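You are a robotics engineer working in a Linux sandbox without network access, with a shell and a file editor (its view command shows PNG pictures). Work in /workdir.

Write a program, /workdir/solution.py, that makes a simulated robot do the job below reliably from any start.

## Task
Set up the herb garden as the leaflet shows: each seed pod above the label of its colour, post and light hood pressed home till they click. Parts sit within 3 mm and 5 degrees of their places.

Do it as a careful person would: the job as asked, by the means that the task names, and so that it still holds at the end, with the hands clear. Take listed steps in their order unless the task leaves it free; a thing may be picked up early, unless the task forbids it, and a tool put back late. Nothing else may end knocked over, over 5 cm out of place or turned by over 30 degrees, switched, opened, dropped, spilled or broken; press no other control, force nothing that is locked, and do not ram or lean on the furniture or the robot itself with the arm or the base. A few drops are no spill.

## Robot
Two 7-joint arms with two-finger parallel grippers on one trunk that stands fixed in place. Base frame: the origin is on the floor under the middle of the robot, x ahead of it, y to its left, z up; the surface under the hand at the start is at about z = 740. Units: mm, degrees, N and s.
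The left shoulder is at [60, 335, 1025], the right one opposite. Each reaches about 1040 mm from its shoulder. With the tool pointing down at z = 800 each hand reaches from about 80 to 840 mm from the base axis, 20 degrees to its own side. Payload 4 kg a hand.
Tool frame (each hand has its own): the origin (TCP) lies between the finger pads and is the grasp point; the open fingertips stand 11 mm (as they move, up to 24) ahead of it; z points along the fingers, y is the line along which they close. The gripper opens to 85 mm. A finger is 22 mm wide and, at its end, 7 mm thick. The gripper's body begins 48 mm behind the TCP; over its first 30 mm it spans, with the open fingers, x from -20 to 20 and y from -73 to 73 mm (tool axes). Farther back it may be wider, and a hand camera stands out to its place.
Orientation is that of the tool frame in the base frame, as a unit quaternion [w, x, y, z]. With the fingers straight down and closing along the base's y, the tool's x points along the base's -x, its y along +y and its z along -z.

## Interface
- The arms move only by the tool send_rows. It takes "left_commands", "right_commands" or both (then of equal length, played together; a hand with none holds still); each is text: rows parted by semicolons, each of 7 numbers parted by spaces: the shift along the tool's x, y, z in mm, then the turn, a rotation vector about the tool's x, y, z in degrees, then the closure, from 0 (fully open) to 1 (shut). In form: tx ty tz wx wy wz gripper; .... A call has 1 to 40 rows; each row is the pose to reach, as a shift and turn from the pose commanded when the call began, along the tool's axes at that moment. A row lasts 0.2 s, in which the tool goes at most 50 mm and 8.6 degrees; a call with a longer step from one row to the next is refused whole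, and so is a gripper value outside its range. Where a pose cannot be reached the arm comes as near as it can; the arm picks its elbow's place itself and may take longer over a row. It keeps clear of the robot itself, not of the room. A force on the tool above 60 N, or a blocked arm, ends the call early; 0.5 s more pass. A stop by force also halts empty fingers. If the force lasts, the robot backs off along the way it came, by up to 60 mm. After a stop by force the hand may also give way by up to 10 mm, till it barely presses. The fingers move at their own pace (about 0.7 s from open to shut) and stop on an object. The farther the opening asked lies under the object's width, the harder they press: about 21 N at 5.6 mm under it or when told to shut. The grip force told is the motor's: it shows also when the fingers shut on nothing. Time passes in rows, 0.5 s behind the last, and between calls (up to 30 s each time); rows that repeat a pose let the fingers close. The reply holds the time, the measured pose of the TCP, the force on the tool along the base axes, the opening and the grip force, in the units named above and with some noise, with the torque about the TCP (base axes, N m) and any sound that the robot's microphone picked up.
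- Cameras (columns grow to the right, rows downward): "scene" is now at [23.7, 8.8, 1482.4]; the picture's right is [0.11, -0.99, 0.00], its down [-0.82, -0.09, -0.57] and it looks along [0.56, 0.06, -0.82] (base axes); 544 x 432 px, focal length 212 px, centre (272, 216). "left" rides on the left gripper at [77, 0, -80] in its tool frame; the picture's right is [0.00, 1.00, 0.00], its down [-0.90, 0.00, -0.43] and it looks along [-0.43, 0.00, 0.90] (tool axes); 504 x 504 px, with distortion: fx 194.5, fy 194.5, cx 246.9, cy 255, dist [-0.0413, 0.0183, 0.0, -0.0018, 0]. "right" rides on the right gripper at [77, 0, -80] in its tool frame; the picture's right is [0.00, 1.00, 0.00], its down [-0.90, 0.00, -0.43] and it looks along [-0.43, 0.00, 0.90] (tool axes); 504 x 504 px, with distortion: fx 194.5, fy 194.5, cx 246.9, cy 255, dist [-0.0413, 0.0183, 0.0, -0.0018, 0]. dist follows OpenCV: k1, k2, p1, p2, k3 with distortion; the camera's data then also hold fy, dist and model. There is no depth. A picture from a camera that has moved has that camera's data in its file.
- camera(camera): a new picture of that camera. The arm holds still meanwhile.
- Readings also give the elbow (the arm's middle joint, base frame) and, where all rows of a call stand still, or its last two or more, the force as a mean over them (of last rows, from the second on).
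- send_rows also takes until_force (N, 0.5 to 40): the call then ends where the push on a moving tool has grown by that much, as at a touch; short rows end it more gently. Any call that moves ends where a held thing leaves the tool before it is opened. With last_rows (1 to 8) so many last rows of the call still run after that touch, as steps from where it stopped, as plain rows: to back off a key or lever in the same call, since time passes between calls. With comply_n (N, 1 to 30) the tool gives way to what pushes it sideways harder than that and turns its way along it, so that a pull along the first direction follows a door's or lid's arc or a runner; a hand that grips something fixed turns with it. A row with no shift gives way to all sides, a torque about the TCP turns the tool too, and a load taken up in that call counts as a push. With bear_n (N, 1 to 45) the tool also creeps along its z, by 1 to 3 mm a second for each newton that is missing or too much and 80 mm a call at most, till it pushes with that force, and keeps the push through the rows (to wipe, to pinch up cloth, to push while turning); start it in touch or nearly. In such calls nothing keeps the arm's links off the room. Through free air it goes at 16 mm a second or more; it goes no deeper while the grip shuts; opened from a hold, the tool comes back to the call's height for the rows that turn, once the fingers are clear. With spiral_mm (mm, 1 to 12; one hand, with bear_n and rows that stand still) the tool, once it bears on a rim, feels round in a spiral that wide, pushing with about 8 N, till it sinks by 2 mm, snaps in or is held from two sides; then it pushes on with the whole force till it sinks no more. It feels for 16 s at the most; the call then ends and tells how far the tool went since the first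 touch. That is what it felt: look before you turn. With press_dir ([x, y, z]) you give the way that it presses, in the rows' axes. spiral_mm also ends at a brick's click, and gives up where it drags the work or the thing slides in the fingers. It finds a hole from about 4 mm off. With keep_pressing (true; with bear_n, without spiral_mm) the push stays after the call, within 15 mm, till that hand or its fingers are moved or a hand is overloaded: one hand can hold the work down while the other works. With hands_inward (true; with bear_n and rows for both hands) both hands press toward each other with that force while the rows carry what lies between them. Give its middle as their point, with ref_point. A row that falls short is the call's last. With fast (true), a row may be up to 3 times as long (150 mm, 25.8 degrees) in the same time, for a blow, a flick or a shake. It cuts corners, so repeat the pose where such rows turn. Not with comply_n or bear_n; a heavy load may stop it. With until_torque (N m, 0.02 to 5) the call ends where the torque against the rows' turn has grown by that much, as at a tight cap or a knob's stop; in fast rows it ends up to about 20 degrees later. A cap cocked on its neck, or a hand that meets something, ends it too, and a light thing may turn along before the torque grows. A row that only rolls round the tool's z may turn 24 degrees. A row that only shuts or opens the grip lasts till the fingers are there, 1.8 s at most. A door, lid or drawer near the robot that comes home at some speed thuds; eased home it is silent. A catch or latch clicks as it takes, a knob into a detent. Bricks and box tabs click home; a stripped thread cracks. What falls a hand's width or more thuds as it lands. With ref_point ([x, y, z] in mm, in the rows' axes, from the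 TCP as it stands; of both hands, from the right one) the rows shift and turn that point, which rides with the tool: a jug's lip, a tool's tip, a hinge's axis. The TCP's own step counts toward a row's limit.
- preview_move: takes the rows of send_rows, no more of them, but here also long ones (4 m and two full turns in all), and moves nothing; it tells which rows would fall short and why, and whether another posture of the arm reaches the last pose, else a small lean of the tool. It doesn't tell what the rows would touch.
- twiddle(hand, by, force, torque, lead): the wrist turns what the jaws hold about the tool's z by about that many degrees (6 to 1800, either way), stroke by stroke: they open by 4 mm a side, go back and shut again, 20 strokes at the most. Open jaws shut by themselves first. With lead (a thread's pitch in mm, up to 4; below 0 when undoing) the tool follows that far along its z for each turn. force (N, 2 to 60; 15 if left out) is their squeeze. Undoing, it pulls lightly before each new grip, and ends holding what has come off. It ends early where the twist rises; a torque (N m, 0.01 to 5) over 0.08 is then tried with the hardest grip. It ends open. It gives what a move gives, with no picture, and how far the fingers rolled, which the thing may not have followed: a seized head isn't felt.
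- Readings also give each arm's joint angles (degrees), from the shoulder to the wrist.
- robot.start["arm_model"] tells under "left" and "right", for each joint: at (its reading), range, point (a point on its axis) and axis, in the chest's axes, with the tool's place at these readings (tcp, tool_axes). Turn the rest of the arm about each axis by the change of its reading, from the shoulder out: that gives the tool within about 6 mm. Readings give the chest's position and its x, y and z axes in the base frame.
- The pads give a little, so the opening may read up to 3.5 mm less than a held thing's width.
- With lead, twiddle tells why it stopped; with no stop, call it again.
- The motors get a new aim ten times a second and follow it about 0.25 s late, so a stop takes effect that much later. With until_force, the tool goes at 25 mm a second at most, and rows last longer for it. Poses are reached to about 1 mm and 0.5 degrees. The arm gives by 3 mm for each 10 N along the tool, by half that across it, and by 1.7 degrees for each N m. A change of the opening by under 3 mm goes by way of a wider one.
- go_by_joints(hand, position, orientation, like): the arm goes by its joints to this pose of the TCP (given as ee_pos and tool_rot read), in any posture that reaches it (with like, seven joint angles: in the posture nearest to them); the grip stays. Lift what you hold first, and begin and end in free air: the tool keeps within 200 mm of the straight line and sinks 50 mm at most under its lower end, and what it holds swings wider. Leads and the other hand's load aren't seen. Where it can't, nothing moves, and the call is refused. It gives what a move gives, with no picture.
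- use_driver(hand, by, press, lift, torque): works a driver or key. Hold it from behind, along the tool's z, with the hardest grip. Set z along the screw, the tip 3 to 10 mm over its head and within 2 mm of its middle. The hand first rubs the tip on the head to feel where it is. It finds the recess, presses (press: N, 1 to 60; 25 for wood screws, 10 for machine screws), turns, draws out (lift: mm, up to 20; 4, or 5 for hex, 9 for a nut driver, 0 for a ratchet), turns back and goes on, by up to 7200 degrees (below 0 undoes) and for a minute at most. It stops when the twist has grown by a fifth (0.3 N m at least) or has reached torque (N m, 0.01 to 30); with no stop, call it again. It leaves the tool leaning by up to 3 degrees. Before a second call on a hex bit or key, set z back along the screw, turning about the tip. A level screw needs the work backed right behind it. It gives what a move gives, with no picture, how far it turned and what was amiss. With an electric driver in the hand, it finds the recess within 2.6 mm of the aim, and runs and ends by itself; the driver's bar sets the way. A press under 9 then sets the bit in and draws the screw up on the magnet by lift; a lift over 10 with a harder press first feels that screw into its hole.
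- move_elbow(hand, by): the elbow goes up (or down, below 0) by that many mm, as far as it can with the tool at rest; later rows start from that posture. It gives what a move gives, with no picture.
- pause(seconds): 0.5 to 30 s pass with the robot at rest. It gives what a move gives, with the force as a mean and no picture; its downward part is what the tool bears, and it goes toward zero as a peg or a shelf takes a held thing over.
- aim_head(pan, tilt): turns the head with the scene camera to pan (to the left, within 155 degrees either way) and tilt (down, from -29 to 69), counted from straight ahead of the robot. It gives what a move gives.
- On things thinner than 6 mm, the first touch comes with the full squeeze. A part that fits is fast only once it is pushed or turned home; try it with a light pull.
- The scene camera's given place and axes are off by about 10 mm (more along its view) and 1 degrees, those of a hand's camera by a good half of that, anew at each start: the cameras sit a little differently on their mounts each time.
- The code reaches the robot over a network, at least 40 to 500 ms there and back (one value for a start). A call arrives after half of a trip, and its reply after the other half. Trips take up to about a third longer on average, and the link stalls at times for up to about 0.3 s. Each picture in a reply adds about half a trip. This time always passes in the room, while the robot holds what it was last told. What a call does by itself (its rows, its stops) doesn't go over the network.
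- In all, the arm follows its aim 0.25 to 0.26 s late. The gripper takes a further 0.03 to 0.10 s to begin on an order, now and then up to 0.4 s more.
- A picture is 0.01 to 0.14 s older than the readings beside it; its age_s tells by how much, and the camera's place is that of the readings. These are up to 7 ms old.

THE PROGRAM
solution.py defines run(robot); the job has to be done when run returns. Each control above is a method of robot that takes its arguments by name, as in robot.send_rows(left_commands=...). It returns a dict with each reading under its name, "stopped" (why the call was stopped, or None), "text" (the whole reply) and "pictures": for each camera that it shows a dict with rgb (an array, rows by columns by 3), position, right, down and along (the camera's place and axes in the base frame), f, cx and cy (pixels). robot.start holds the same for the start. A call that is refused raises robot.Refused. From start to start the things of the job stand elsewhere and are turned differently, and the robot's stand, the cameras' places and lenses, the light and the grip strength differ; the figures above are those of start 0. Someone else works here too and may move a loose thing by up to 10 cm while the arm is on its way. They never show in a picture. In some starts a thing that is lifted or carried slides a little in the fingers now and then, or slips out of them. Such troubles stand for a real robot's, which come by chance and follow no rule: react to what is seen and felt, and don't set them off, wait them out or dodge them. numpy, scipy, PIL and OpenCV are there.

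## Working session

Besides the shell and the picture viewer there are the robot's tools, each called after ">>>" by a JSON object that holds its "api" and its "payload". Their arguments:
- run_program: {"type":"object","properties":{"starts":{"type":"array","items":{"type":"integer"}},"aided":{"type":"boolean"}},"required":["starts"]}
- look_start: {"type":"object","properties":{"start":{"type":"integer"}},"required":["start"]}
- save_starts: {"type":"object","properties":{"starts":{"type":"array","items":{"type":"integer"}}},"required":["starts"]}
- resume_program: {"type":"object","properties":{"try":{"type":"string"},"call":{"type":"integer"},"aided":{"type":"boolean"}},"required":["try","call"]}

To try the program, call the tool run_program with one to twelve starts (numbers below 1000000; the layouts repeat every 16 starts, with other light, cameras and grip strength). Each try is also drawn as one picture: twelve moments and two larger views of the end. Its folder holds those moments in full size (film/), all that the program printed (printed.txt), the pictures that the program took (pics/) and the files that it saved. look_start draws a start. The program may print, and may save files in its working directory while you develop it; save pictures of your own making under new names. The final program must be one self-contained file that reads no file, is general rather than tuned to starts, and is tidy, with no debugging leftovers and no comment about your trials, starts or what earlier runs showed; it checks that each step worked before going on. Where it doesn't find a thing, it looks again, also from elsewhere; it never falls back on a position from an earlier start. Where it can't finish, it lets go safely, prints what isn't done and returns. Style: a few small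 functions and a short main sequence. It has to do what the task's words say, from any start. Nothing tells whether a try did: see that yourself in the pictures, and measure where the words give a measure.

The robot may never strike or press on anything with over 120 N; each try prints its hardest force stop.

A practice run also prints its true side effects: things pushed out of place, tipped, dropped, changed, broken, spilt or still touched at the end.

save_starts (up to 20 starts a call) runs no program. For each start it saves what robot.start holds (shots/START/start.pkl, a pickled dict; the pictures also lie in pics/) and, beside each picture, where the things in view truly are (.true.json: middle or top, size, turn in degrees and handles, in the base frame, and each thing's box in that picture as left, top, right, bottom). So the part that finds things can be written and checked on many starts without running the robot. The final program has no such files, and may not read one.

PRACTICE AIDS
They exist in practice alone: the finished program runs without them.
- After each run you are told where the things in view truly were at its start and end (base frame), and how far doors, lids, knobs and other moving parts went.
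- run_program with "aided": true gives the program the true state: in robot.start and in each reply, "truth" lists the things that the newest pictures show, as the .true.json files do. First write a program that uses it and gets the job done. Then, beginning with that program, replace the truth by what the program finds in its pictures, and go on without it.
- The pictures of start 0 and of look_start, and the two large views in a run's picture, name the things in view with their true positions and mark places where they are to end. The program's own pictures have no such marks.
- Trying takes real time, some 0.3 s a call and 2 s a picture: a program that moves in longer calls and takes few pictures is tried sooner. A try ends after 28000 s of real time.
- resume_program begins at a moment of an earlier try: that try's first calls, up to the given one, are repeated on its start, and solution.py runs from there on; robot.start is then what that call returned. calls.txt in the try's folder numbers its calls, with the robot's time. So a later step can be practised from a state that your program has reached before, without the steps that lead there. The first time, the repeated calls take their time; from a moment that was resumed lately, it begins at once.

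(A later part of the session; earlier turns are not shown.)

```bash
cd /workdir; cat src/a_head.py src/b_parts.py src/c_arm.py
```

```text
"""Sets up the herb garden: deck, net pots, seed pods, domes, lamp post, light hood.

Poses are 4 x 4 matrices in the base frame (mm). A part's origin is the middle of its
foot; its x runs along the garden and its y points to the garden's rear (the socket).
"""
from collections import Counter
from contextlib import suppress
from dataclasses import dataclass
from functools import cache, cached_property
from itertools import permutations, product

import cv2
import numpy as np
from scipy.ndimage import distance_transform_edt, gaussian_filter1d, map_coordinates, maximum_filter
from scipy.spatial.transform import Rotation

TABLE = 740.0
TRAVEL = 1010.0          # height of the TCP for long moves
UPRIGHT = np.eye(4)
HOLES = (-112.0, -47.0, 47.0, 112.0)
SOCKET = 68.0
TRIES = 24               # for each step
COLOURS = ("green", "blue", "red", "yellow")


class Trouble(Exception):
    """A step did not work; it may be tried again."""


# ---------------------------------------------------------------- geometry

def pose(x=0.0, y=0.0, z=0.0, yaw=0.0, pitch=0.0, roll=0.0):
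    (ca, cb, cc), (sa, sb, sc) = (f(np.radians([yaw, pitch, roll])) for f in (np.cos, np.sin))
    return np.array([[ca * cb, ca * sb * sc - sa * cc, ca * sb * cc + sa * sc, x],
                     [sa * cb, sa * sb * sc + ca * cc, sa * sb * cc - ca * sc, y],
                     [-sb, cb * sc, cb * cc, z],
                     [0.0, 0.0, 0.0, 1.0]])


def tool(point, heading, tilt):
    """The tool with its camera toward `heading` and its fingers swung that way by `tilt`."""
    return pose(*point, heading, -tilt, 180.0)


def stance(T):
    """Heading and tilt of a tool pose."""
    heading = np.arctan2(T[0, 1], -T[1, 1])
    return np.degrees([heading, np.arctan2(T[0, 2] * np.cos(heading) + T[1, 2] * np.sin(heading), -T[2, 2])])


def twist(T):
    """A pose as a shift and a rotation vector."""
    return np.r_[T[:3, 3], Rotation.from_matrix(T[:3, :3]).as_rotvec(degrees=True)]


def untwist(move):
    T = pose(*move[:3])
    T[:3, :3] = Rotation.from_rotvec(move[3:], degrees=True).as_matrix()
    return T


def apply(T, points):
    return np.asarray(points, float) @ T[:3, :3].T + T[:3, 3]


def raised(T, height):
    return pose(z=height) @ T


def yaw_of(T):
    return np.degrees(np.arctan2(T[1, 0], T[0, 0]))


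def lean_of(T):
    return np.degrees(np.arccos(np.clip(T[2, 2], -1, 1)))


def gap(A, B):
    """Level distance between two poses."""
    return np.linalg.norm(A[:2, 3] - B[:2, 3])


def wrap(angle):
    return (angle + 180.0) % 360.0 - 180.0


inv = np.linalg.inv


# ---------------------------------------------------------------- parts

def lathe(*profile, x=0.0):
    """A convex turned piece from (radius, height) pairs."""
    turn = np.arange(32) * np.pi / 16
    return np.array([(x + r * np.cos(a), r * np.sin(a), z) for r, z in profile for a in turn])


def slab(half_x, half_y, radius, low, high, y=0.0):
    """A box with rounded upright edges."""
    ring = lathe((radius, low), (radius, high)) @ pose(yaw=5.6)[:3, :3]
    return ring + np.sign(ring) * [half_x - radius, half_y - radius, 0] + [0, y, 0]


def wedge(*profile):
    """A piece of the post from (inset, height) pairs."""
    return np.array([(side * x, y, z) for inset, z in profile for side in (-1, 1)
                     for x, y in ((13.75 - 1.4 * inset, inset - 9), (8 - 0.7 * inset, 9 - inset))])


@dataclass(eq=False)
class Outline:
    """Convex pieces whose common silhouette shows as an edge in one mix of the colours."""
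    mix: str
    pieces: list
    beside: list = ()            # pieces of another colour that hide some of it
    hole: bool = False


@dataclass
class Kind:
    blocks: list                 # rounded boxes that it fills: x, y, half x, half y, radius, top
    outlines: list
    mark: tuple = ()             # the patch that it is found by: colour, half x, half y, height
    grasps: list = ()            # x, y, heading, width
    grip: float = 0.0            # height of the grip above the foot
    seat: float = 0.0            # height of its foot above the table when it is in place
    lead: float = 0.0            # height above the seat at which it is still free
    slack: float = 0.0           # it is in once it is this near to its seat
    turns: tuple = (0,)          # turns in which it fits
    falls: list = ()             # the ways it can lie after a fall
    lying_mark: tuple = ()       # the patch that it is found by then, if that is another one
    clicks: bool = False         # it is gripped on flat sides and pressed home


@dataclass(eq=False)
class Part:
    name: str
    T: np.ndarray

    @property
    def kind(self):
        return KINDS[self.name]

    @property
    def middle(self):
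        return apply(self.T, [0, 0, self.kind.blocks[0][-1] / 2])

    @property
    def pieces(self):
        return [apply(self.T, piece) for line in self.kind.outlines if not line.hole for piece in line.pieces]

    @property
    def body(self):
        """Points that fill its blocks."""
        spans = [[np.linspace(low, high, int((high - low) / 15) + 2)
                  for low, high in ((x - half_x, x + half_x), (y - half_y, y + half_y), (0, top))]
                 for x, y, half_x, half_y, _, top in self.kind.blocks]
        return apply(self.T, [point for span in spans for point in product(*span)])

    @property
    def mark(self):
        return self.kind.lying_mark if self.kind.lying_mark and lean_of(self.T) > 45 else self.kind.mark

    @property
    def foot(self):
        return min(self.T[2, 3], np.vstack(self.pieces)[:, 2].min())

    def bears(self, T):
        """Whether this part of the garden is below a part at T."""
        return T[2, 3] > TABLE + 25 and room([[*T[:2, 3], TABLE + 65]], [self])[0] == 0


def room(points, parts):
    """Distance of each point from the nearest of these parts."""
    nearest = np.full(len(points), 99.0)
    for part in parts:
        local = apply(inv(part.T), points)
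        for x, y, half_x, half_y, radius, top in part.kind.blocks:
            side = np.linalg.norm((abs(local[:, :2] - [x, y]) - [half_x - radius, half_y - radius]).clip(0), axis=1)
            above = abs(local[:, 2] - top / 2) - top / 2
            nearest = np.minimum(nearest, np.hypot((side - radius).clip(0), above.clip(0)))
    return nearest


def tipped(*pitches):
    return [pose(pitch=pitch) for pitch in pitches]


def pod(colour):
    cap, body = lathe((13.2, 34.7), (12.7, 45), (12, 46.2)), lathe((11, 0), (13.2, 7), (13.2, 35))
    return Kind([(0, 0, 13.5, 13.5, 13.5, 47)], [Outline(colour, [cap]), Outline("dark", [body], [cap])],
                (colour, 12, 12, 42), [(0, 0, 0, 26.5)], 42, 50.5, 43, 12, ANY, tipped(90, 180))


# Weights of red, green and blue that give 0 on the table and about 1 on the thing.
MIXES = {"white": (-7, 0, 7), "glass": ((-11, 11, 0), (5, -10, 5)), "deck": (-3, 6, -3), "dark": (-0.5, -0.5, -0.5),
         "green": (-2, 2, 0), "blue": (-1.4, 0, 1.4), "red": (1.7, -1.7, 0), "yellow": (0, 1.9, -1.9),
         "knob": (3, -6, 3), "shaded": ((-7, 0, 7), (-0.5, -0.5, -0.5))}
# Least and greatest tint of each colour (see View.tint).
TINTS = {"white": ((0.04, 0.08, -0.5), (0.16, 0.25, 9)), "deck": ((0.17, 0.05, -0.7), (0.37, 0.3, 9)),
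         "dark": ((-0.03, 0.13, -9), (0.2, 0.45, -0.5)), "green": ((0.37, 0, -9), (9, 0.45, 9)),
         "blue": ((0, 0.5, -9), (9, 9, 9)), "red": ((-9, -9, -9), (-0.33, 0, 9)),
         "yellow": ((-0.25, -9, -9), (0.2, -0.33, 9))}
ANY = tuple(range(0, 360, 15))
CAP, SHAFT = wedge((0, 153.5), (0, 167), (2, 170)), wedge((0, 0), (0, 153.5))
KINDS = {
    "tank": Kind([(0, 0, 150, 50, 11, 70), (0, SOCKET, 22, 18, 2, 70)],
                 [Outline("white", [slab(150, 50, 11, 0, 70), slab(22, 18, 1, 0, 70, SOCKET)])],
                 ("white", 150, 50, 70)),
    "deck": Kind([(0, 0, 150, 50, 11, 10), (0, 0, 12, 12, 12, 30)],
                 [Outline("deck", [slab(150.4, 50.4, 11, 6, 9.8)]),
                  Outline("knob", [lathe((11.3, 10), (11, 27), (10, 28.5))])]
                 + [Outline("deck", [lathe((17.6, z), x=u) for z in (7, 10)], hole=True) for u in HOLES],
                 ("deck", 150, 50, 10), [(0, 0, heading, 22) for heading in ANY], 24, 64, 14, 1.5, (0, 180)),
    "pot": Kind([(0, 0, 21, 21, 21, 39)],
                [Outline("dark", [lathe((14, 0), (17.2, 3.5), (17.2, 28)), lathe((21.2, 28), (21, 32), (16.7, 38))])],
                ("dark", 19, 19, 26), [(0, 0, 0, 41)], 32, 46.5, 35, 14, ANY, tipped(83, 180)),
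    **{colour: pod(colour) for colour in COLOURS},
    "dome": Kind([(0, 0, 21, 21, 21, 37)],
                 [Outline("glass", [lathe((21.4, 0), (21.2, 26), (18.6, 32.7), (10, 37))])],
                 ("white", 20, 20, 20), [(0, 0, 0, 42)], 22, 77.5, 28, 4, ANY, tipped(90, 116, 180)),
    "post": Kind([(0, 0, 14, 9, 1, 170)], [Outline("dark", [CAP]), Outline("shaded", [SHAFT], [CAP])],
                 ("dark", 10, 10, 165),
                 [(0, 0, 0, 18), (0, 0, 180, 18)]
                 + [(-1.5 * side, -4.1, heading + 17.7 * side, 26.2) for side in (-1, 1) for heading in (90, 270)],
                 154, 30, 49, 12, falls=[pose(pitch=90) @ pose(yaw=face) for face in (90, -90, -17.7, 197.7)],
                 lying_mark=("white", 77, 12, 77), clicks=True),
    "hood": Kind([(0, 0, 130, 25, 5, 24), (0, SOCKET, 22, 19, 1, 24), (0, 40, 14, 20, 1, 24)],
                 [Outline("white", [slab(130, 25, 5, 0.5, 20.7), slab(14, 20, 1, 10, 21, 40),
                                    slab(22, 18.3, 1, 0.5, 22.7, SOCKET)]),
                  Outline("deck", [slab(111, 12, 1, 22.5, 22.6)])],
                 ("deck", 111, 12, 22), [(0, SOCKET, 90, 44), (0, SOCKET, 270, 44)], 13, 184, 25, 8, clicks=True),
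    "stand": Kind([(0, 0, 36, 36, 20, 36)], [Outline("red", [lathe((42, 0), (42, 36))])]),
}

# ---------------------------------------------------------------- arms

def fingertip(opening):
    """How far the fingertips stand ahead of the TCP."""
    return np.sqrt(57.15 ** 2 - (opening / 2 - 4.9) ** 2) - 32.05


def finger_pieces(opening):
    """Fingers, their links and the palm as convex pieces in the tool frame."""
    tip, y = fingertip(opening), opening / 2
    cuts = [(tip, 11, y, y + 7), (tip - 7, 11, y, y + 13), (tip - 32, 12, y, y + 13),
            (tip - 37, 20, y - 2, y + 31), (-62, 20, 6, y / 4 + 63), (-80, 20, 6, y / 4 + 63)]
    rings = [np.array([(x, v, z) for x in (-half, half) for v in (inner, outer)])
             for z, half, inner, outer in cuts]
    pieces = [np.vstack(pair) * [1, side, 1] for pair in zip(rings, rings[1:]) for side in (-1, 1)]
    return pieces + [np.array([(x, v, z) for x in (-28, 28) for v in (-32, 32) for z in (-56, -80)])]


@cache
def hand_points(opening):
    """Points on fingers, camera and wrist, in the tool frame."""
    points = [(a + b) / 2 for piece in finger_pieces(opening) for i, a in enumerate(piece) for b in piece[i:]]
    points += [(x, v, z) for x in (55, 76, 97) for v in (-22, 0, 22) for z in (-62, -84, -105)]
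    points += [(47 * np.cos(a), 47 * np.sin(a), z)
               for a in np.arange(14) * np.pi / 7 for z in range(-100, -330, -25)]
    return np.unique(np.round(points), axis=0)


class Arm:
    UPPER, FORE, WRIST = 421.0, 314.4, 309.5

    def __init__(self, robot, side):
        self.robot, self.side = robot, side
        self.sign = 1 if side == "left" else -1
        self.shoulder = np.array([60.0, 335.0 * self.sign, 1025.0])
        self.reading = robot.start
        self.aim = self.pose
        self.closure = 0.0
        self.held_width = None
        self.part = self.hold = None      # what it has gripped, and that part's pose in the tool frame
        self.clicked = False
        self.camera_fix = np.zeros(6)
        self.wood = None

    def read(self, name):
        return np.array(self.reading[f"{self.side}_{name}"], float)

    @property
    def pose(self):
        T = pose(*self.read("ee_pos"))
        T[:3, :3] = Rotation.from_quat(np.roll(self.read("tool_rot"), -1)).as_matrix()
        return T

    @property
    def opening(self):
        return float(self.read("grip_width"))

    @property
    def give(self):
        """How far the load on the tool keeps it above its aim."""
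        return 0.3 * self.read("ft_force")[2]

    def posture(self, T):
        """Joint angles with the elbow up, and the distance from shoulder to wrist."""
        d = T[:3, 3] - self.WRIST * T[:3, 2] - self.shoulder
        span = np.linalg.norm(d)
        a, b, c = self.UPPER, self.FORE, np.clip(span, 120, self.UPPER + self.FORE - 0.5)
        swing = np.degrees(np.arctan2(d[1], d[0]))
        lift = np.degrees(np.arccos(d[2] / span) - np.arccos((a * a + c * c - b * b) / (2 * a * c)))
        bend = np.degrees(np.arccos((c * c - a * a - b * b) / (2 * a * b)))
        W = pose(yaw=swing, pitch=lift + bend).T[:3, :3] @ T[:3, :3] @ np.diag([-1, -1, 1])
        q5, q6, q7 = np.degrees([np.arctan2(W[1, 2], W[0, 2]), np.arccos(W[2, 2]),
                                 np.arctan2(W[2, 1], -W[2, 0])])
        return np.array([-self.sign * swing, lift, 0, bend, self.sign * q5, q6, self.sign * q7]), span

    def strain(self, T):
        """0 for an easy pose, growing toward the arm's limits, infinite beyond them."""
        q, span = self.posture(T)
        left = np.array([(732 - span) / 40, (66 - q[0]) / 15, (q[0] + 40) / 20, (140 - q[3]) / 15,
                         (120 - abs(q[4])) / 60, (q[5] - 12) / 20, (112 - q[5]) / 15, (165 - abs(q[6])) / 60,
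                         (self.sign * T[1, 3] + 280) / 250])
        return np.inf if left.min() < 0 else np.sum(np.maximum(1 - left, 0) ** 2) + (q[6] / 200) ** 2

    def outward(self, point):
        """The heading from the shoulder to this point."""
        return np.degrees(np.arctan2(*(point - self.shoulder)[1::-1]))

    def drawn_in(self, T, distance):
        inward = (self.shoulder - T[:3, 3]) * [1, 1, 0]
        return pose(*inward * distance / np.linalg.norm(inward)) @ T

    def way_up(self, T, clutter=None):
        """From T straight up as far as the arm reaches, then inward to a free place at travelling height."""
        knee, top = T, raised(T, max(TRAVEL - T[2, 3], 0))
        while knee[2, 3] < TRAVEL - 15 and self.posture(knee)[1] < 720:
            knee = raised(knee, 15)
        for _ in range(20):
            if self.posture(top)[1] < 720 and not (clutter and clutter.room(top[None, :3, 3])[0] < 110):
                break
            top = self.drawn_in(top, 15)
        return [knee, top] if gap(knee, top) > 1 else [top]

    def note(self, reply, aim):
        self.reading, self.aim = reply, aim
        self.clicked |= any(sound in reply["text"].partition("heard")[2] for sound in ("snap", "click"))
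        if np.linalg.norm((self.pose - raised(aim, self.give))[:3, 3]) > 5:
            self.aim = raised(self.pose, -self.give)
        if self.held_width and self.opening < self.held_width - 8:
            self.held_width = None
            raise Trouble("it slipped out of the fingers")
        return not reply["stopped"]

    def send(self, rows, **options):
        text = ";".join(" ".join(f"{v:.3f}" for v in (*twist(inv(self.aim) @ T), self.closure)) for T in rows)
        self.reading = self.robot.send_rows(**{f"{self.side}_commands": text}, **options)
        aim = rows[-1]
        if self.reading["stopped"]:
            aim = min(rows, key=lambda T: np.linalg.norm((T - self.pose)[:3, 3]))
            aim = raised(aim, (self.pose - aim)[2, 3] - self.give)
        return self.note(self.reading, aim)

    def move(self, *way, step=25.0, **options):
        """Moves straight from pose to pose; tells whether the move ran to its end."""
        rows = []
        for start, end in zip([self.aim, *way], way):
            leg = twist(inv(start) @ end)
            count = int(max(np.linalg.norm(leg[:3]) / step, np.linalg.norm(leg[3:]) / 6.5)) + 1
            rows += [start @ untwist(leg * (i + 1) / count) for i in range(count)]
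        return all(self.send(rows[i:i + 39] + rows[i:i + 39][-1:], **options) for i in range(0, len(rows), 39))

    def go(self, *way):
        if not self.move(*way):
            raise Trouble("the hand met something on its way")

    def rise(self, clutter):
        if self.pose[2, 3] < TRAVEL - 20:
            self.move(*self.way_up(self.aim, clutter))

    def by_joints(self, T):
        """Tells whether there was a way by the joints to this pose, with the elbow up."""
        turn = np.roll(Rotation.from_matrix(T[:3, :3]).as_quat(), 1)
        try:
            reply = self.robot.go_by_joints(hand=self.side, position=T[:3, 3].tolist(),
                                            orientation=turn.tolist(), like=self.posture(T)[0].tolist())
        except self.robot.Refused:
            return False
        if not self.note(reply, T):
            raise Trouble("the arm was stopped on its way")
        return True

    def swing(self, T):
        """Goes to a pose at travelling height, if need be by way of easier ones."""
        for _ in range(3):
            if self.by_joints(T):
                return
            middle = (T[:3, 3] + self.pose[:3, 3]) / 2
            easy = self.way_up(tool(middle, self.outward(middle), 10))[-1]
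            if not self.by_joints(easy):
                self.go(easy)
        raise Trouble("the arm found no way there")

    def open(self, opening):
        self.held_width = None
        self.closure = 1 - opening / 85.0
        self.send([self.aim])

    def grip(self, part, width, tolerance):
        """Shuts the fingers; tells whether they hold something of this width."""
        before, self.closure = self.opening, 1.0
        self.send([self.aim])
        if abs(self.opening - width) > tolerance:
            self.open(before)
            return False
        self.held_width, self.part, self.hold, self.clicked = self.opening, part, inv(self.pose) @ part.T, False
        return True

    def let_go(self):
        if self.give > 1.2:
            self.move(raised(self.aim, self.give))
        self.open(self.held_width + 12)
        self.go(raised(self.aim, 55))

    def look(self):
        return View(self, self.robot.camera(camera=self.side)["pictures"][self.side])
```

```bash
cd /workdir; cat src/d_view.py src/e_fit.py src/f_find.py
```

```text
# ---------------------------------------------------------------- pictures

class View:
    """One picture of a hand camera."""

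    def __init__(self, arm, picture):
        self.arm, self.picture, self.tool = arm, picture, arm.pose
        u, _, v = np.linalg.svd(np.c_[picture["right"], picture["down"], picture["along"]])
        self.mount = pose(*picture["position"])
        self.mount[:3, :3] = u @ v
        self.rgb = np.asarray(picture["rgb"], np.float32) + 1
        self.fingers = [apply(self.tool, piece) for piece in finger_pieces(arm.opening)]

    @property
    def frame(self):
        return self.mount @ pose(*self.arm.camera_fix)

    def project(self, points):
        lens = self.picture
        k1, k2, p1, p2, k3 = lens["dist"]
        q = apply(inv(self.frame), points)
        x, y = (np.clip(q[..., i] / np.maximum(q[..., 2], 1e-3), -4, 4) for i in (0, 1))
        r = x * x + y * y
        g = 1 + r * (k1 + r * (k2 + r * k3))
        return np.stack([lens["f"] * (x * g + 2 * p1 * x * y + p2 * (r + 2 * x * x)) + lens["cx"] - 0.5,
                         lens["fy"] * (y * g + p1 * (r + 2 * y * y) + 2 * p2 * x * y) + lens["cy"] - 0.5], -1)

    def cover(self, pieces, margin):
        """Mask of the pixels on or near these convex pieces."""
        mask = np.zeros(self.rgb.shape[:2], np.uint8)
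        for piece in pieces:
            cv2.fillConvexPoly(mask, cv2.convexHull(np.round(self.project(piece)).astype(np.int32)), 1)
        return cv2.dilate(mask, np.ones((2 * margin + 1,) * 2, np.uint8)) > 0

    def lookup(self, image, points):
        """The picture's values where these points show, and whether they are in sight."""
        uv = self.project(points)
        at = np.moveaxis(uv[..., ::-1], -1, 0)
        return map_coordinates(image, at, order=1), map_coordinates(self.open, at, order=0)

    @cached_property
    def open(self):
        mask = np.zeros(self.rgb.shape[:2], bool)
        mask[4:-4, 4:-4] = True
        return mask & ~self.cover(self.fingers, 3)

    @cached_property
    def balanced(self):
        """The picture with the table made grey."""
        return self.rgb / np.float32(np.exp([0, *self.arm.wood[:2]]))

    @cached_property
    def logs(self):
        r, g, b = np.log(cv2.GaussianBlur(self.rgb, (0, 0), 0.8)).transpose(2, 0, 1)
        return np.stack([g - r, b - r, (r + g + b) / 3])

    @cached_property
    def tint(self):
        """Log of green over red, blue over red and brightness, all 0 on the bare table."""
        return self.logs - self.arm.wood[:, None, None]

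    def shows(self, colour, points):
        """For each point: whether it shows this colour, and whether it is in sight."""
        low, high = np.reshape(TINTS[colour], (2, 3, 1, 1))
        value, seen = self.lookup(1.0 * ((self.tint > low) & (self.tint < high)).all(0), points)
        return value * seen, seen


def grid(xs, ys, zs):
    return np.stack(np.meshgrid(xs, ys, zs, indexing="ij"), -1).squeeze()


def wood_colour(views):
    """The commonest colour on the table."""
    table = grid(np.arange(320, 780, 8), np.arange(-400, 600, 8), [TABLE])
    samples = np.hstack([[value[seen] for value, seen in (view.lookup(layer, table) for layer in view.logs)]
                         for view in views])
    colour = np.percentile(samples, 35, axis=1)
    for _ in range(4):
        colour = np.median(samples[:, (abs(samples[:2].T - colour[:2]) < 0.05).all(1)], axis=1)
    return colour


class Clutter:
    """Room taken by things that are not part of the job: leaflets, walls, other kits."""
    LOW, STEP = np.array([420.0, -600.0, TABLE + 8]), 8.0

    def __init__(self, views, known):
        cells = self.LOW + self.STEP * grid(range(85), range(175), range(14))
        votes, free = np.zeros(cells.shape[:3]), np.zeros(cells.shape[:3], bool)
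        for view in views:
            a, b, _ = view.tint
            other = cv2.dilate(((abs(a) > 0.045) | (abs(b) > 0.075)).astype(np.uint8), np.ones((3, 3))) > 0
            taken, seen = view.lookup(1.0 * (other & ~view.cover(known, 7)), cells)
            votes += seen
            free |= seen & (taken < 0.5)
        self.taken = ~free & (votes > 0)
        self.taken = np.logical_and.accumulate(maximum_filter(self.taken, (3, 3, 1)), axis=2) & self.taken
        self.field = distance_transform_edt(~self.taken, self.STEP) - distance_transform_edt(self.taken, self.STEP) / 2

    def room(self, points):
        """Distance of each point from the clutter; what stands tall is taken to go on upward."""
        at = (np.asarray(points) - self.LOW) / self.STEP
        return map_coordinates(self.field, np.c_[at[:, :2], at[:, 2].clip(0, 13)].T, order=1, cval=199) - 2

# ---------------------------------------------------------------- measuring

# How far a thing may be from where it is thought to be: x, y, z (mm), yaw, pitch, roll (degrees).
CAMERA_PLAY = (3.5, 3.5, 7.0, 0.5, 0.5, 0.5)
STANDING = (10.0, 10.0, 0.05, 10.0, 0.01, 0.01)
IN_HAND = (1.0, 0.5, 1.5, 0.3, 1.0, 0.01)
SLID = (3.0, 0.5, 5.0, 4.0, 4.0, 1.5)


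def silhouette(eye, outline, T):
    """Points along the silhouette as seen from `eye`, and the outward normal of the sight cone at each."""
    cones, points, normals = [], [], []
    for piece in (*outline.pieces, *outline.beside):
        rays = apply(T, piece) - eye
        ahead = rays.mean(0)
        across = np.cross(ahead, [0.6, 0.8, 0.0])
        flat = rays @ np.c_[across, np.cross(ahead, across) / np.linalg.norm(ahead)] / (rays @ ahead)[:, None]
        corners = rays[cv2.convexHull(np.float32(flat * 1000), returnPoints=False)[:, 0]]
        after = np.roll(corners, -1, 0)
        outward = np.cross(after, corners)
        outward /= np.linalg.norm(outward, axis=1)[:, None] + 1e-9
        ends = np.cumsum(np.linalg.norm(after - corners, axis=1))
        along = np.arange(0.7, ends[-1], 1.5)
        side = np.searchsorted(ends, along)
        back = (ends[side] - along) / np.diff(ends, prepend=0)[side]
        points.append(after[side] + back[:, None] * (corners - after)[side])
        normals.append(outward[side])
        cones.append(outward)
    keep = []
    for k, rays in enumerate(points):
        outside = [(rays @ cone.T).max(1) > 0 for j, cone in enumerate(cones) if j != k]
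        keep.append(np.all([flag != outline.hole for flag in outside] + [np.full(len(rays), k < len(outline.pieces))], axis=0))
    keep = np.concatenate(keep)
    return np.vstack(points)[keep] + eye, np.vstack(normals)[keep]


def find_edges(view, outline, T, reach, visible, floor=0):
    """Looks across the silhouette for its edge.

    Gives the points, the outward gradient (pixels per mm) and how many pixels the edge
    lies outside of each, NaN where there is none.
    """
    points, normals = silhouette(view.frame[:3, 3], outline, T)
    uv = view.project(points)
    travelled = np.cumsum(np.linalg.norm(np.diff(uv, axis=0, prepend=uv[:1]), axis=1))
    keep = (np.diff(travelled // 2.5, prepend=-1) > 0) & map_coordinates(visible, uv.T[::-1], order=0)
    keep &= points[:, 2] > floor
    points, normals, uv = points[keep], normals[keep], uv[keep]
    sight = points - view.frame[:3, 3]
    tangent = view.project(points + np.cross(sight, normals) / np.linalg.norm(sight, axis=1)[:, None] * 0.1) - uv
    outward = tangent[:, ::-1] * [1, -1] / np.linalg.norm(tangent, axis=1)[:, None]
    scale = ((view.project(points + 0.1 * normals) - uv) * outward).sum(1) * 10
    outward *= np.sign(scale)[:, None]
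    if not len(points):
        return points, normals, scale
    steps = np.arange(-reach - 2, reach + 2.01, 0.25)
    where = np.float32(uv[:, None] + steps[:, None] * outward[:, None])
    colours = cv2.remap(view.balanced, where[..., 0], where[..., 1], cv2.INTER_CUBIC, None, cv2.BORDER_REPLICATE)
    profile = colours @ np.atleast_2d(MIXES[outline.mix]).T / colours.mean((1, 2), keepdims=True)
    slope = (gaussian_filter1d(profile, 3, axis=1, order=1, mode="nearest") * (4 if outline.hole else -4)).max(2)
    peaks = (slope > np.roll(slope, 1, 1)) & (slope >= np.roll(slope, -1, 1)) & (abs(steps) <= reach)
    merit = np.where(peaks & (slope > 0.07), slope * np.exp(-0.5 * (steps / reach) ** 2), 0)
    best = merit.argmax(1)
    return points, normals * abs(scale)[:, None], np.where(merit.max(1) > 0, steps[best], np.nan)


def lever(frame, points, gradient):
    """Change of each edge (pixels) per mm and degree that the points move in `frame`."""
    pull, arm = gradient @ frame[:3, :3], apply(inv(frame), points)
    return np.c_[pull, np.radians(np.cross(arm, pull)[:, ::-1])]


def fit(views, parts, play, hiding=(), pivot=None, arms=(), reaches=(6, 4, 2, 2), floor=0):
    """Moves the parts, within `play` (mm and degrees about a level frame or `pivot`), onto their edges.

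    The cameras of `arms` are corrected along with them. Gives for each part the share of its
    silhouette that was found.
    """
    movers = list(parts) + list(arms)
    spread = np.concatenate([play] * len(parts) + [CAMERA_PLAY] * len(arms))
    moved = np.concatenate([np.zeros(6)] * len(parts) + [arm.camera_fix for arm in arms])
    frames = [pose(*part.middle) if pivot is None else pivot for part in parts]
    starts = [inv(frame) @ part.T for frame, part in zip(frames, parts)]
    visible = [view.open & ~view.cover(hiding, 2) for view in views]
    for reach in reaches:
        rows, offsets, owners = [], [], []
        for (view, mask), (k, part) in product(zip(views, visible), enumerate(parts)):
            for outline in part.kind.outlines:
                points, gradient, offset = find_edges(view, outline, part.T, reach, mask, floor)
                block = np.zeros((len(points), len(movers), 6))
                block[:, k] = lever(frames[k] @ pose(*moved[6 * k:6 * k + 3]), points, gradient)
                if view.arm in arms:
                    block[:, movers.index(view.arm)] = -lever(view.frame, points, gradient)
                rows.append(block.reshape(len(points), moved.size) * spread)
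                offsets.append(offset)
                owners.append(np.full(len(points), k))
        offsets, owners = np.concatenate(offsets), np.concatenate(owners)
        found = ~np.isnan(offsets)
        A, b, step = np.vstack(rows)[found], offsets[found], np.zeros(moved.size)
        for width in (reach / 2, reach / 3, reach / 5, reach / 5):
            weighted = A.T / (1 + ((b - A @ step) / width) ** 2)
            step = np.linalg.solve(weighted @ A + np.eye(moved.size), weighted @ b - moved / spread)
        moved += step * spread
        for k, part in enumerate(parts):
            part.T = frames[k] @ pose(*moved[6 * k:6 * k + 6]) @ starts[k]
        for k, arm in enumerate(arms, len(parts)):
            arm.camera_fix = moved[6 * k:6 * k + 6].copy()
    hits = owners[found][abs(b - A @ step) < 1.0]
    return np.bincount(hits, minlength=len(parts)) / (np.bincount(owners, minlength=len(parts)) + 4)


def held_part(arm, view):
    """The part in the hand, followed in the picture if it is of a kind that shows well there."""
    name = arm.part.name
    for play, reaches in ((IN_HAND, (5, 3, 2)), (SLID, (14, 10, 6, 4, 2, 2))) * (name in ("deck", "pot", "dome")):
        part = Part(name, arm.pose @ arm.hold)
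        if fit([view], [part], play, pivot=arm.pose, reaches=reaches)[0] > 0.68:
            return part
    return Part(name, arm.pose @ arm.hold)


def spins(part):
    """Whether it is round and stands on one of its ends, so that its turn does not matter."""
    return part.kind.turns == ANY and abs(part.T[2, 2]) > 0.9


def play_of(part):
    """How a part that rests somewhere may have moved."""
    return (10.0, 10.0, 0.05, 0.01, 0.01, 0.01) if spins(part) else STANDING


# ---------------------------------------------------------------- finding

def patches(views, mark, z, count):
    """Where a patch of this colour and size shows best at height z: x, y and turn."""
    colour, half_x, half_y, _ = mark
    cells = grid(np.arange(240, 1100, 4), np.arange(-520, 760, 4), [z])
    hits, seen = np.sum([view.shows(colour, cells) for view in views], axis=0)
    share = hits / (seen + 1.0)
    steps = 4 * np.arange(-(half_x // 4) - 5, half_x // 4 + 6)
    turns, scores = range(0, 180, 3) if half_x > half_y else (0,), []
    for turn in turns:
        local = abs(grid(steps, steps, [0]) @ pose(yaw=turn)[:3, :2]) - [half_x - 12, half_y - 12]
        outside = np.linalg.norm(local.clip(0), axis=2) - 12
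        patch, ring = outside < -1, (outside > 3) & (outside < 11)
        scores.append(cv2.filter2D(share, -1, patch / patch.sum() - ring / ring.sum()))
    best, turn = np.max(scores, axis=0), np.argmax(scores, axis=0)
    peaks = sorted(zip(*np.nonzero((best == maximum_filter(best, 9)) & (best > 0.12))), key=lambda at: -best[at])
    return [(*cells[at][:2], turns[turn[at]], best[at]) for at in peaks[:count]]


def resting(name, lie, level):
    """A part that lies this way on this level."""
    return Part(name, raised(lie, level - Part(name, lie).foot))


def pieces_above(parts, level):
    return [piece for part in parts for piece in part.pieces if piece[:, 2].max() > level + 3]


def best_lie(views, rest, x, y, turn, hiding=()):
    """Fits a resting part with its mark near x, y in every turn; gives the best one and its support."""
    _, half_x, half_y, height = rest.mark
    mark = apply(rest.T, [0, 0, height])
    yaws = (0, 180) if half_x > half_y else (0,) if spins(rest) else ANY[::2]
    tries = [Part(rest.name, pose(x, y, 0, turn + yaw) @ pose(*-mark[:2]) @ rest.T) for yaw in yaws]
    support = fit(views, tries, STANDING, hiding, reaches=(7, 4, 3, 2))
    return support.max(), tries[support.argmax()]


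def candidates(views, name, count, known, level=TABLE, lies=(UPRIGHT,)):
    """Places where a part of this kind may rest on this level, each with its merit."""
    for rest in (resting(name, lie, level) for lie in lies):
        z = apply(rest.T, [0, 0, rest.mark[3]])[2]
        for x, y, turn, clearness in patches(views, rest.mark, z, count + 4):
            if room([[x, y, z]], known)[0] > 2:
                support, part = best_lie(views, rest, x, y, turn, pieces_above(known, max(level, z - 35)))
                yield support * clearness ** 0.5, part


def read_labels(views, garden):
    """The colours of the labels on the tank's front, in the order of the holes, if they are plain."""
    spots = np.array([[apply(garden, (u + du, -50, z)) for du in (-12, 0, 12) for z in (45, 50, 55)] for u in HOLES])
    facing = [view for view in views if apply(inv(garden), view.frame[:3, 3])[1] < -65]
    votes = {colour: sum((view.shows(colour, spots)[0].mean(1) for view in facing), np.zeros(4)) for colour in COLOURS}
    second, best = sorted((sum(votes[colour][i] for i, colour in enumerate(order)), order)
                          for order in permutations(COLOURS))[-2:]
    return best[1] if best[0] - second[0] > 0.8 else None
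```

```bash
cd /workdir; cat src/g_plan.py
```

```text
# ---------------------------------------------------------------- planning

@dataclass
class Plan:
    cost: float
    arm: Arm = None
    grasp: np.ndarray = None     # the tool's pose on the part
    width: float = 0.0
    start: np.ndarray = None
    goal: np.ndarray = None


def top_grasps(kind):
    """Grasps from above: cost, pose on the part and width."""
    for tilt, (x, y, heading, width) in product((0, 10, -10, 20, -20, 30, 40, 50), kind.grasps):
        height = max(kind.grip, 12 + abs(tilt) / 6)
        grasp = tool((x, y, height), heading, tilt) @ pose(z=9 - fingertip(width))
        yield (tilt / 35) ** 2 + 2 * (x != 0), grasp, width


def side_grasps(part):
    """Grasps from all slants and by its ends, for a part that has fallen over."""
    kind, along = part.kind, np.degrees(np.arctan2(part.T[1, 2], part.T[0, 2]))
    width, length = 2 * np.mean(kind.blocks[0][2:4]), kind.blocks[0][-1]
    ways = [(0, height, turn, width) for height in (kind.grip - 3, kind.grip - 12) for turn in (0, 180)]
    if length < 70 and abs(part.T[2, 2]) < 0.2:
        ways += [(1, length / 2, turn, length) for turn in (90, 270)]
    for (cost, height, turn, opening), tilt in product(ways, range(-30, 81, 10)):
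        T = tool(apply(part.T, [0, 0, height]), along + turn, tilt) @ pose(z=7 - fingertip(opening))
        lift = max(part.foot + 2 - apply(T, hand_points(opening))[:, 2].min(), 0)
        if lift < 7:
            yield cost + lift / 10 + (tilt < -20), inv(part.T) @ raised(T, lift), opening


def approach_cost(arm, T, width, level, others, clutter):
    """Cost of coming down to T and leaving again; infinite where that can't be done."""
    if abs(T[2, 1]) > 0.5 or arm.strain(T) == np.inf or apply(T, hand_points(width))[:, 2].min() < level + 1.5:
        return np.inf
    knee, top = (arm.way_up(T, clutter) * 2)[:2]
    strain = max(arm.strain(stop) for stop in (T, raised(T, 50), knee, top))
    if strain == np.inf:
        return strain
    low, middle, high = (apply(stop, hand_points(width + 12)) for stop in (T, knee, top))
    points = np.vstack([low, 0.5 * low + 0.5 * middle, middle, 0.7 * middle + 0.3 * high, 0.3 * middle + 0.7 * high])
    free = min(room(points[points[:, 2] < 960], others).min(), clutter.room(points).min() + 6)
    return np.inf if free < 3 else strain + 5 * max(1 - free / 22, 0) ** 2 + (4 * T[2, 1]) ** 2


def plan_move(arms, part, grasps, goals, others, clutter):
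    """The easiest way to take a part to one of the goals, which come with their costs; None if there is none."""
    best = Plan(np.inf)
    starts = [part.T @ pose(yaw=turn) for turn in (ANY if spins(part) else (0,))]
    around_start, around_goal = ([other for other in others if not other.bears(T)] for T in (part.T, goals[0][1]))
    for (cost, grasp, width), arm in product(grasps, arms):
        if cost >= best.cost:
            continue
        picks = [(cost + approach_cost(arm, T @ grasp, width, part.foot, around_start, clutter), T) for T in starts]
        picks = [pick for pick in picks if pick[0] < best.cost]
        places = [(extra + approach_cost(arm, T @ grasp, width, TABLE, around_goal, clutter), T)
                  for extra, T in goals if picks and cost + extra < best.cost]
        for (first, start), (second, goal) in product(picks, places):
            turn = wrap(stance(start @ grasp)[0] - stance(goal @ grasp)[0])
            if first + second + (turn / 180) ** 2 < best.cost:
                best = Plan(first + second + (turn / 180) ** 2, arm, grasp, width, start, goal)
    return best if best.arm else None


def between(arm, A, B):
    """Poses from A to B, turning so that the camera never faces the shoulder."""
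    ends = []
    for T in (A, B):
        heading, tilt = stance(T)
        outward = arm.outward(T[:3, 3])
        ends.append([*T[:2, 3], min(A[2, 3], B[2, 3]), outward + wrap(heading - outward), tilt])
    count = int((abs(np.diff(ends, axis=0)) / [18, 18, 1, 5, 5]).max()) + 2
    return [tool(row[:3], *row[3:]) for row in np.linspace(*ends, count)]


def low_way(arm, end, load, others, clutter):
    """A way from the hand's pose to `end` that clears everything by a finger's width and no more, or None."""
    points = np.vstack([hand_points(45), load])
    ends = [raised(T, height) for T in (arm.aim, end) for height in (0, 30)]
    tight = min(15, *(clutter.room(apply(T, points)).min() - 4 for T in ends))
    bearable = 0.5 + min(max(map(arm.strain, ends)), 9)

    def lift(T):
        for height in range(0, 330, 10):
            at = apply(raised(T, height), points)
            if (arm.strain(raised(T, height)) < bearable and at[:, 2].min() > TABLE + 15
                    and clutter.room(at).min() > tight and room(at, others).min() > 15):
                return height
        return np.inf

    for first, last in sorted(product((0, 70, 140, 210), (0, 70)), key=sum):
        stops = [arm.aim, arm.drawn_in(arm.aim, first), arm.drawn_in(end, last), end]
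        way = [T for A, B in zip(stops, stops[1:]) for T in between(arm, A, B)[:-1]] + [end]
        heights = maximum_filter([T[2, 3] + lift(T) for T in way], 3)
        if heights.max() < np.inf:
            return [raised(T, z - T[2, 3]) for T, z in zip(way, heights)] + [end]
    return None
```

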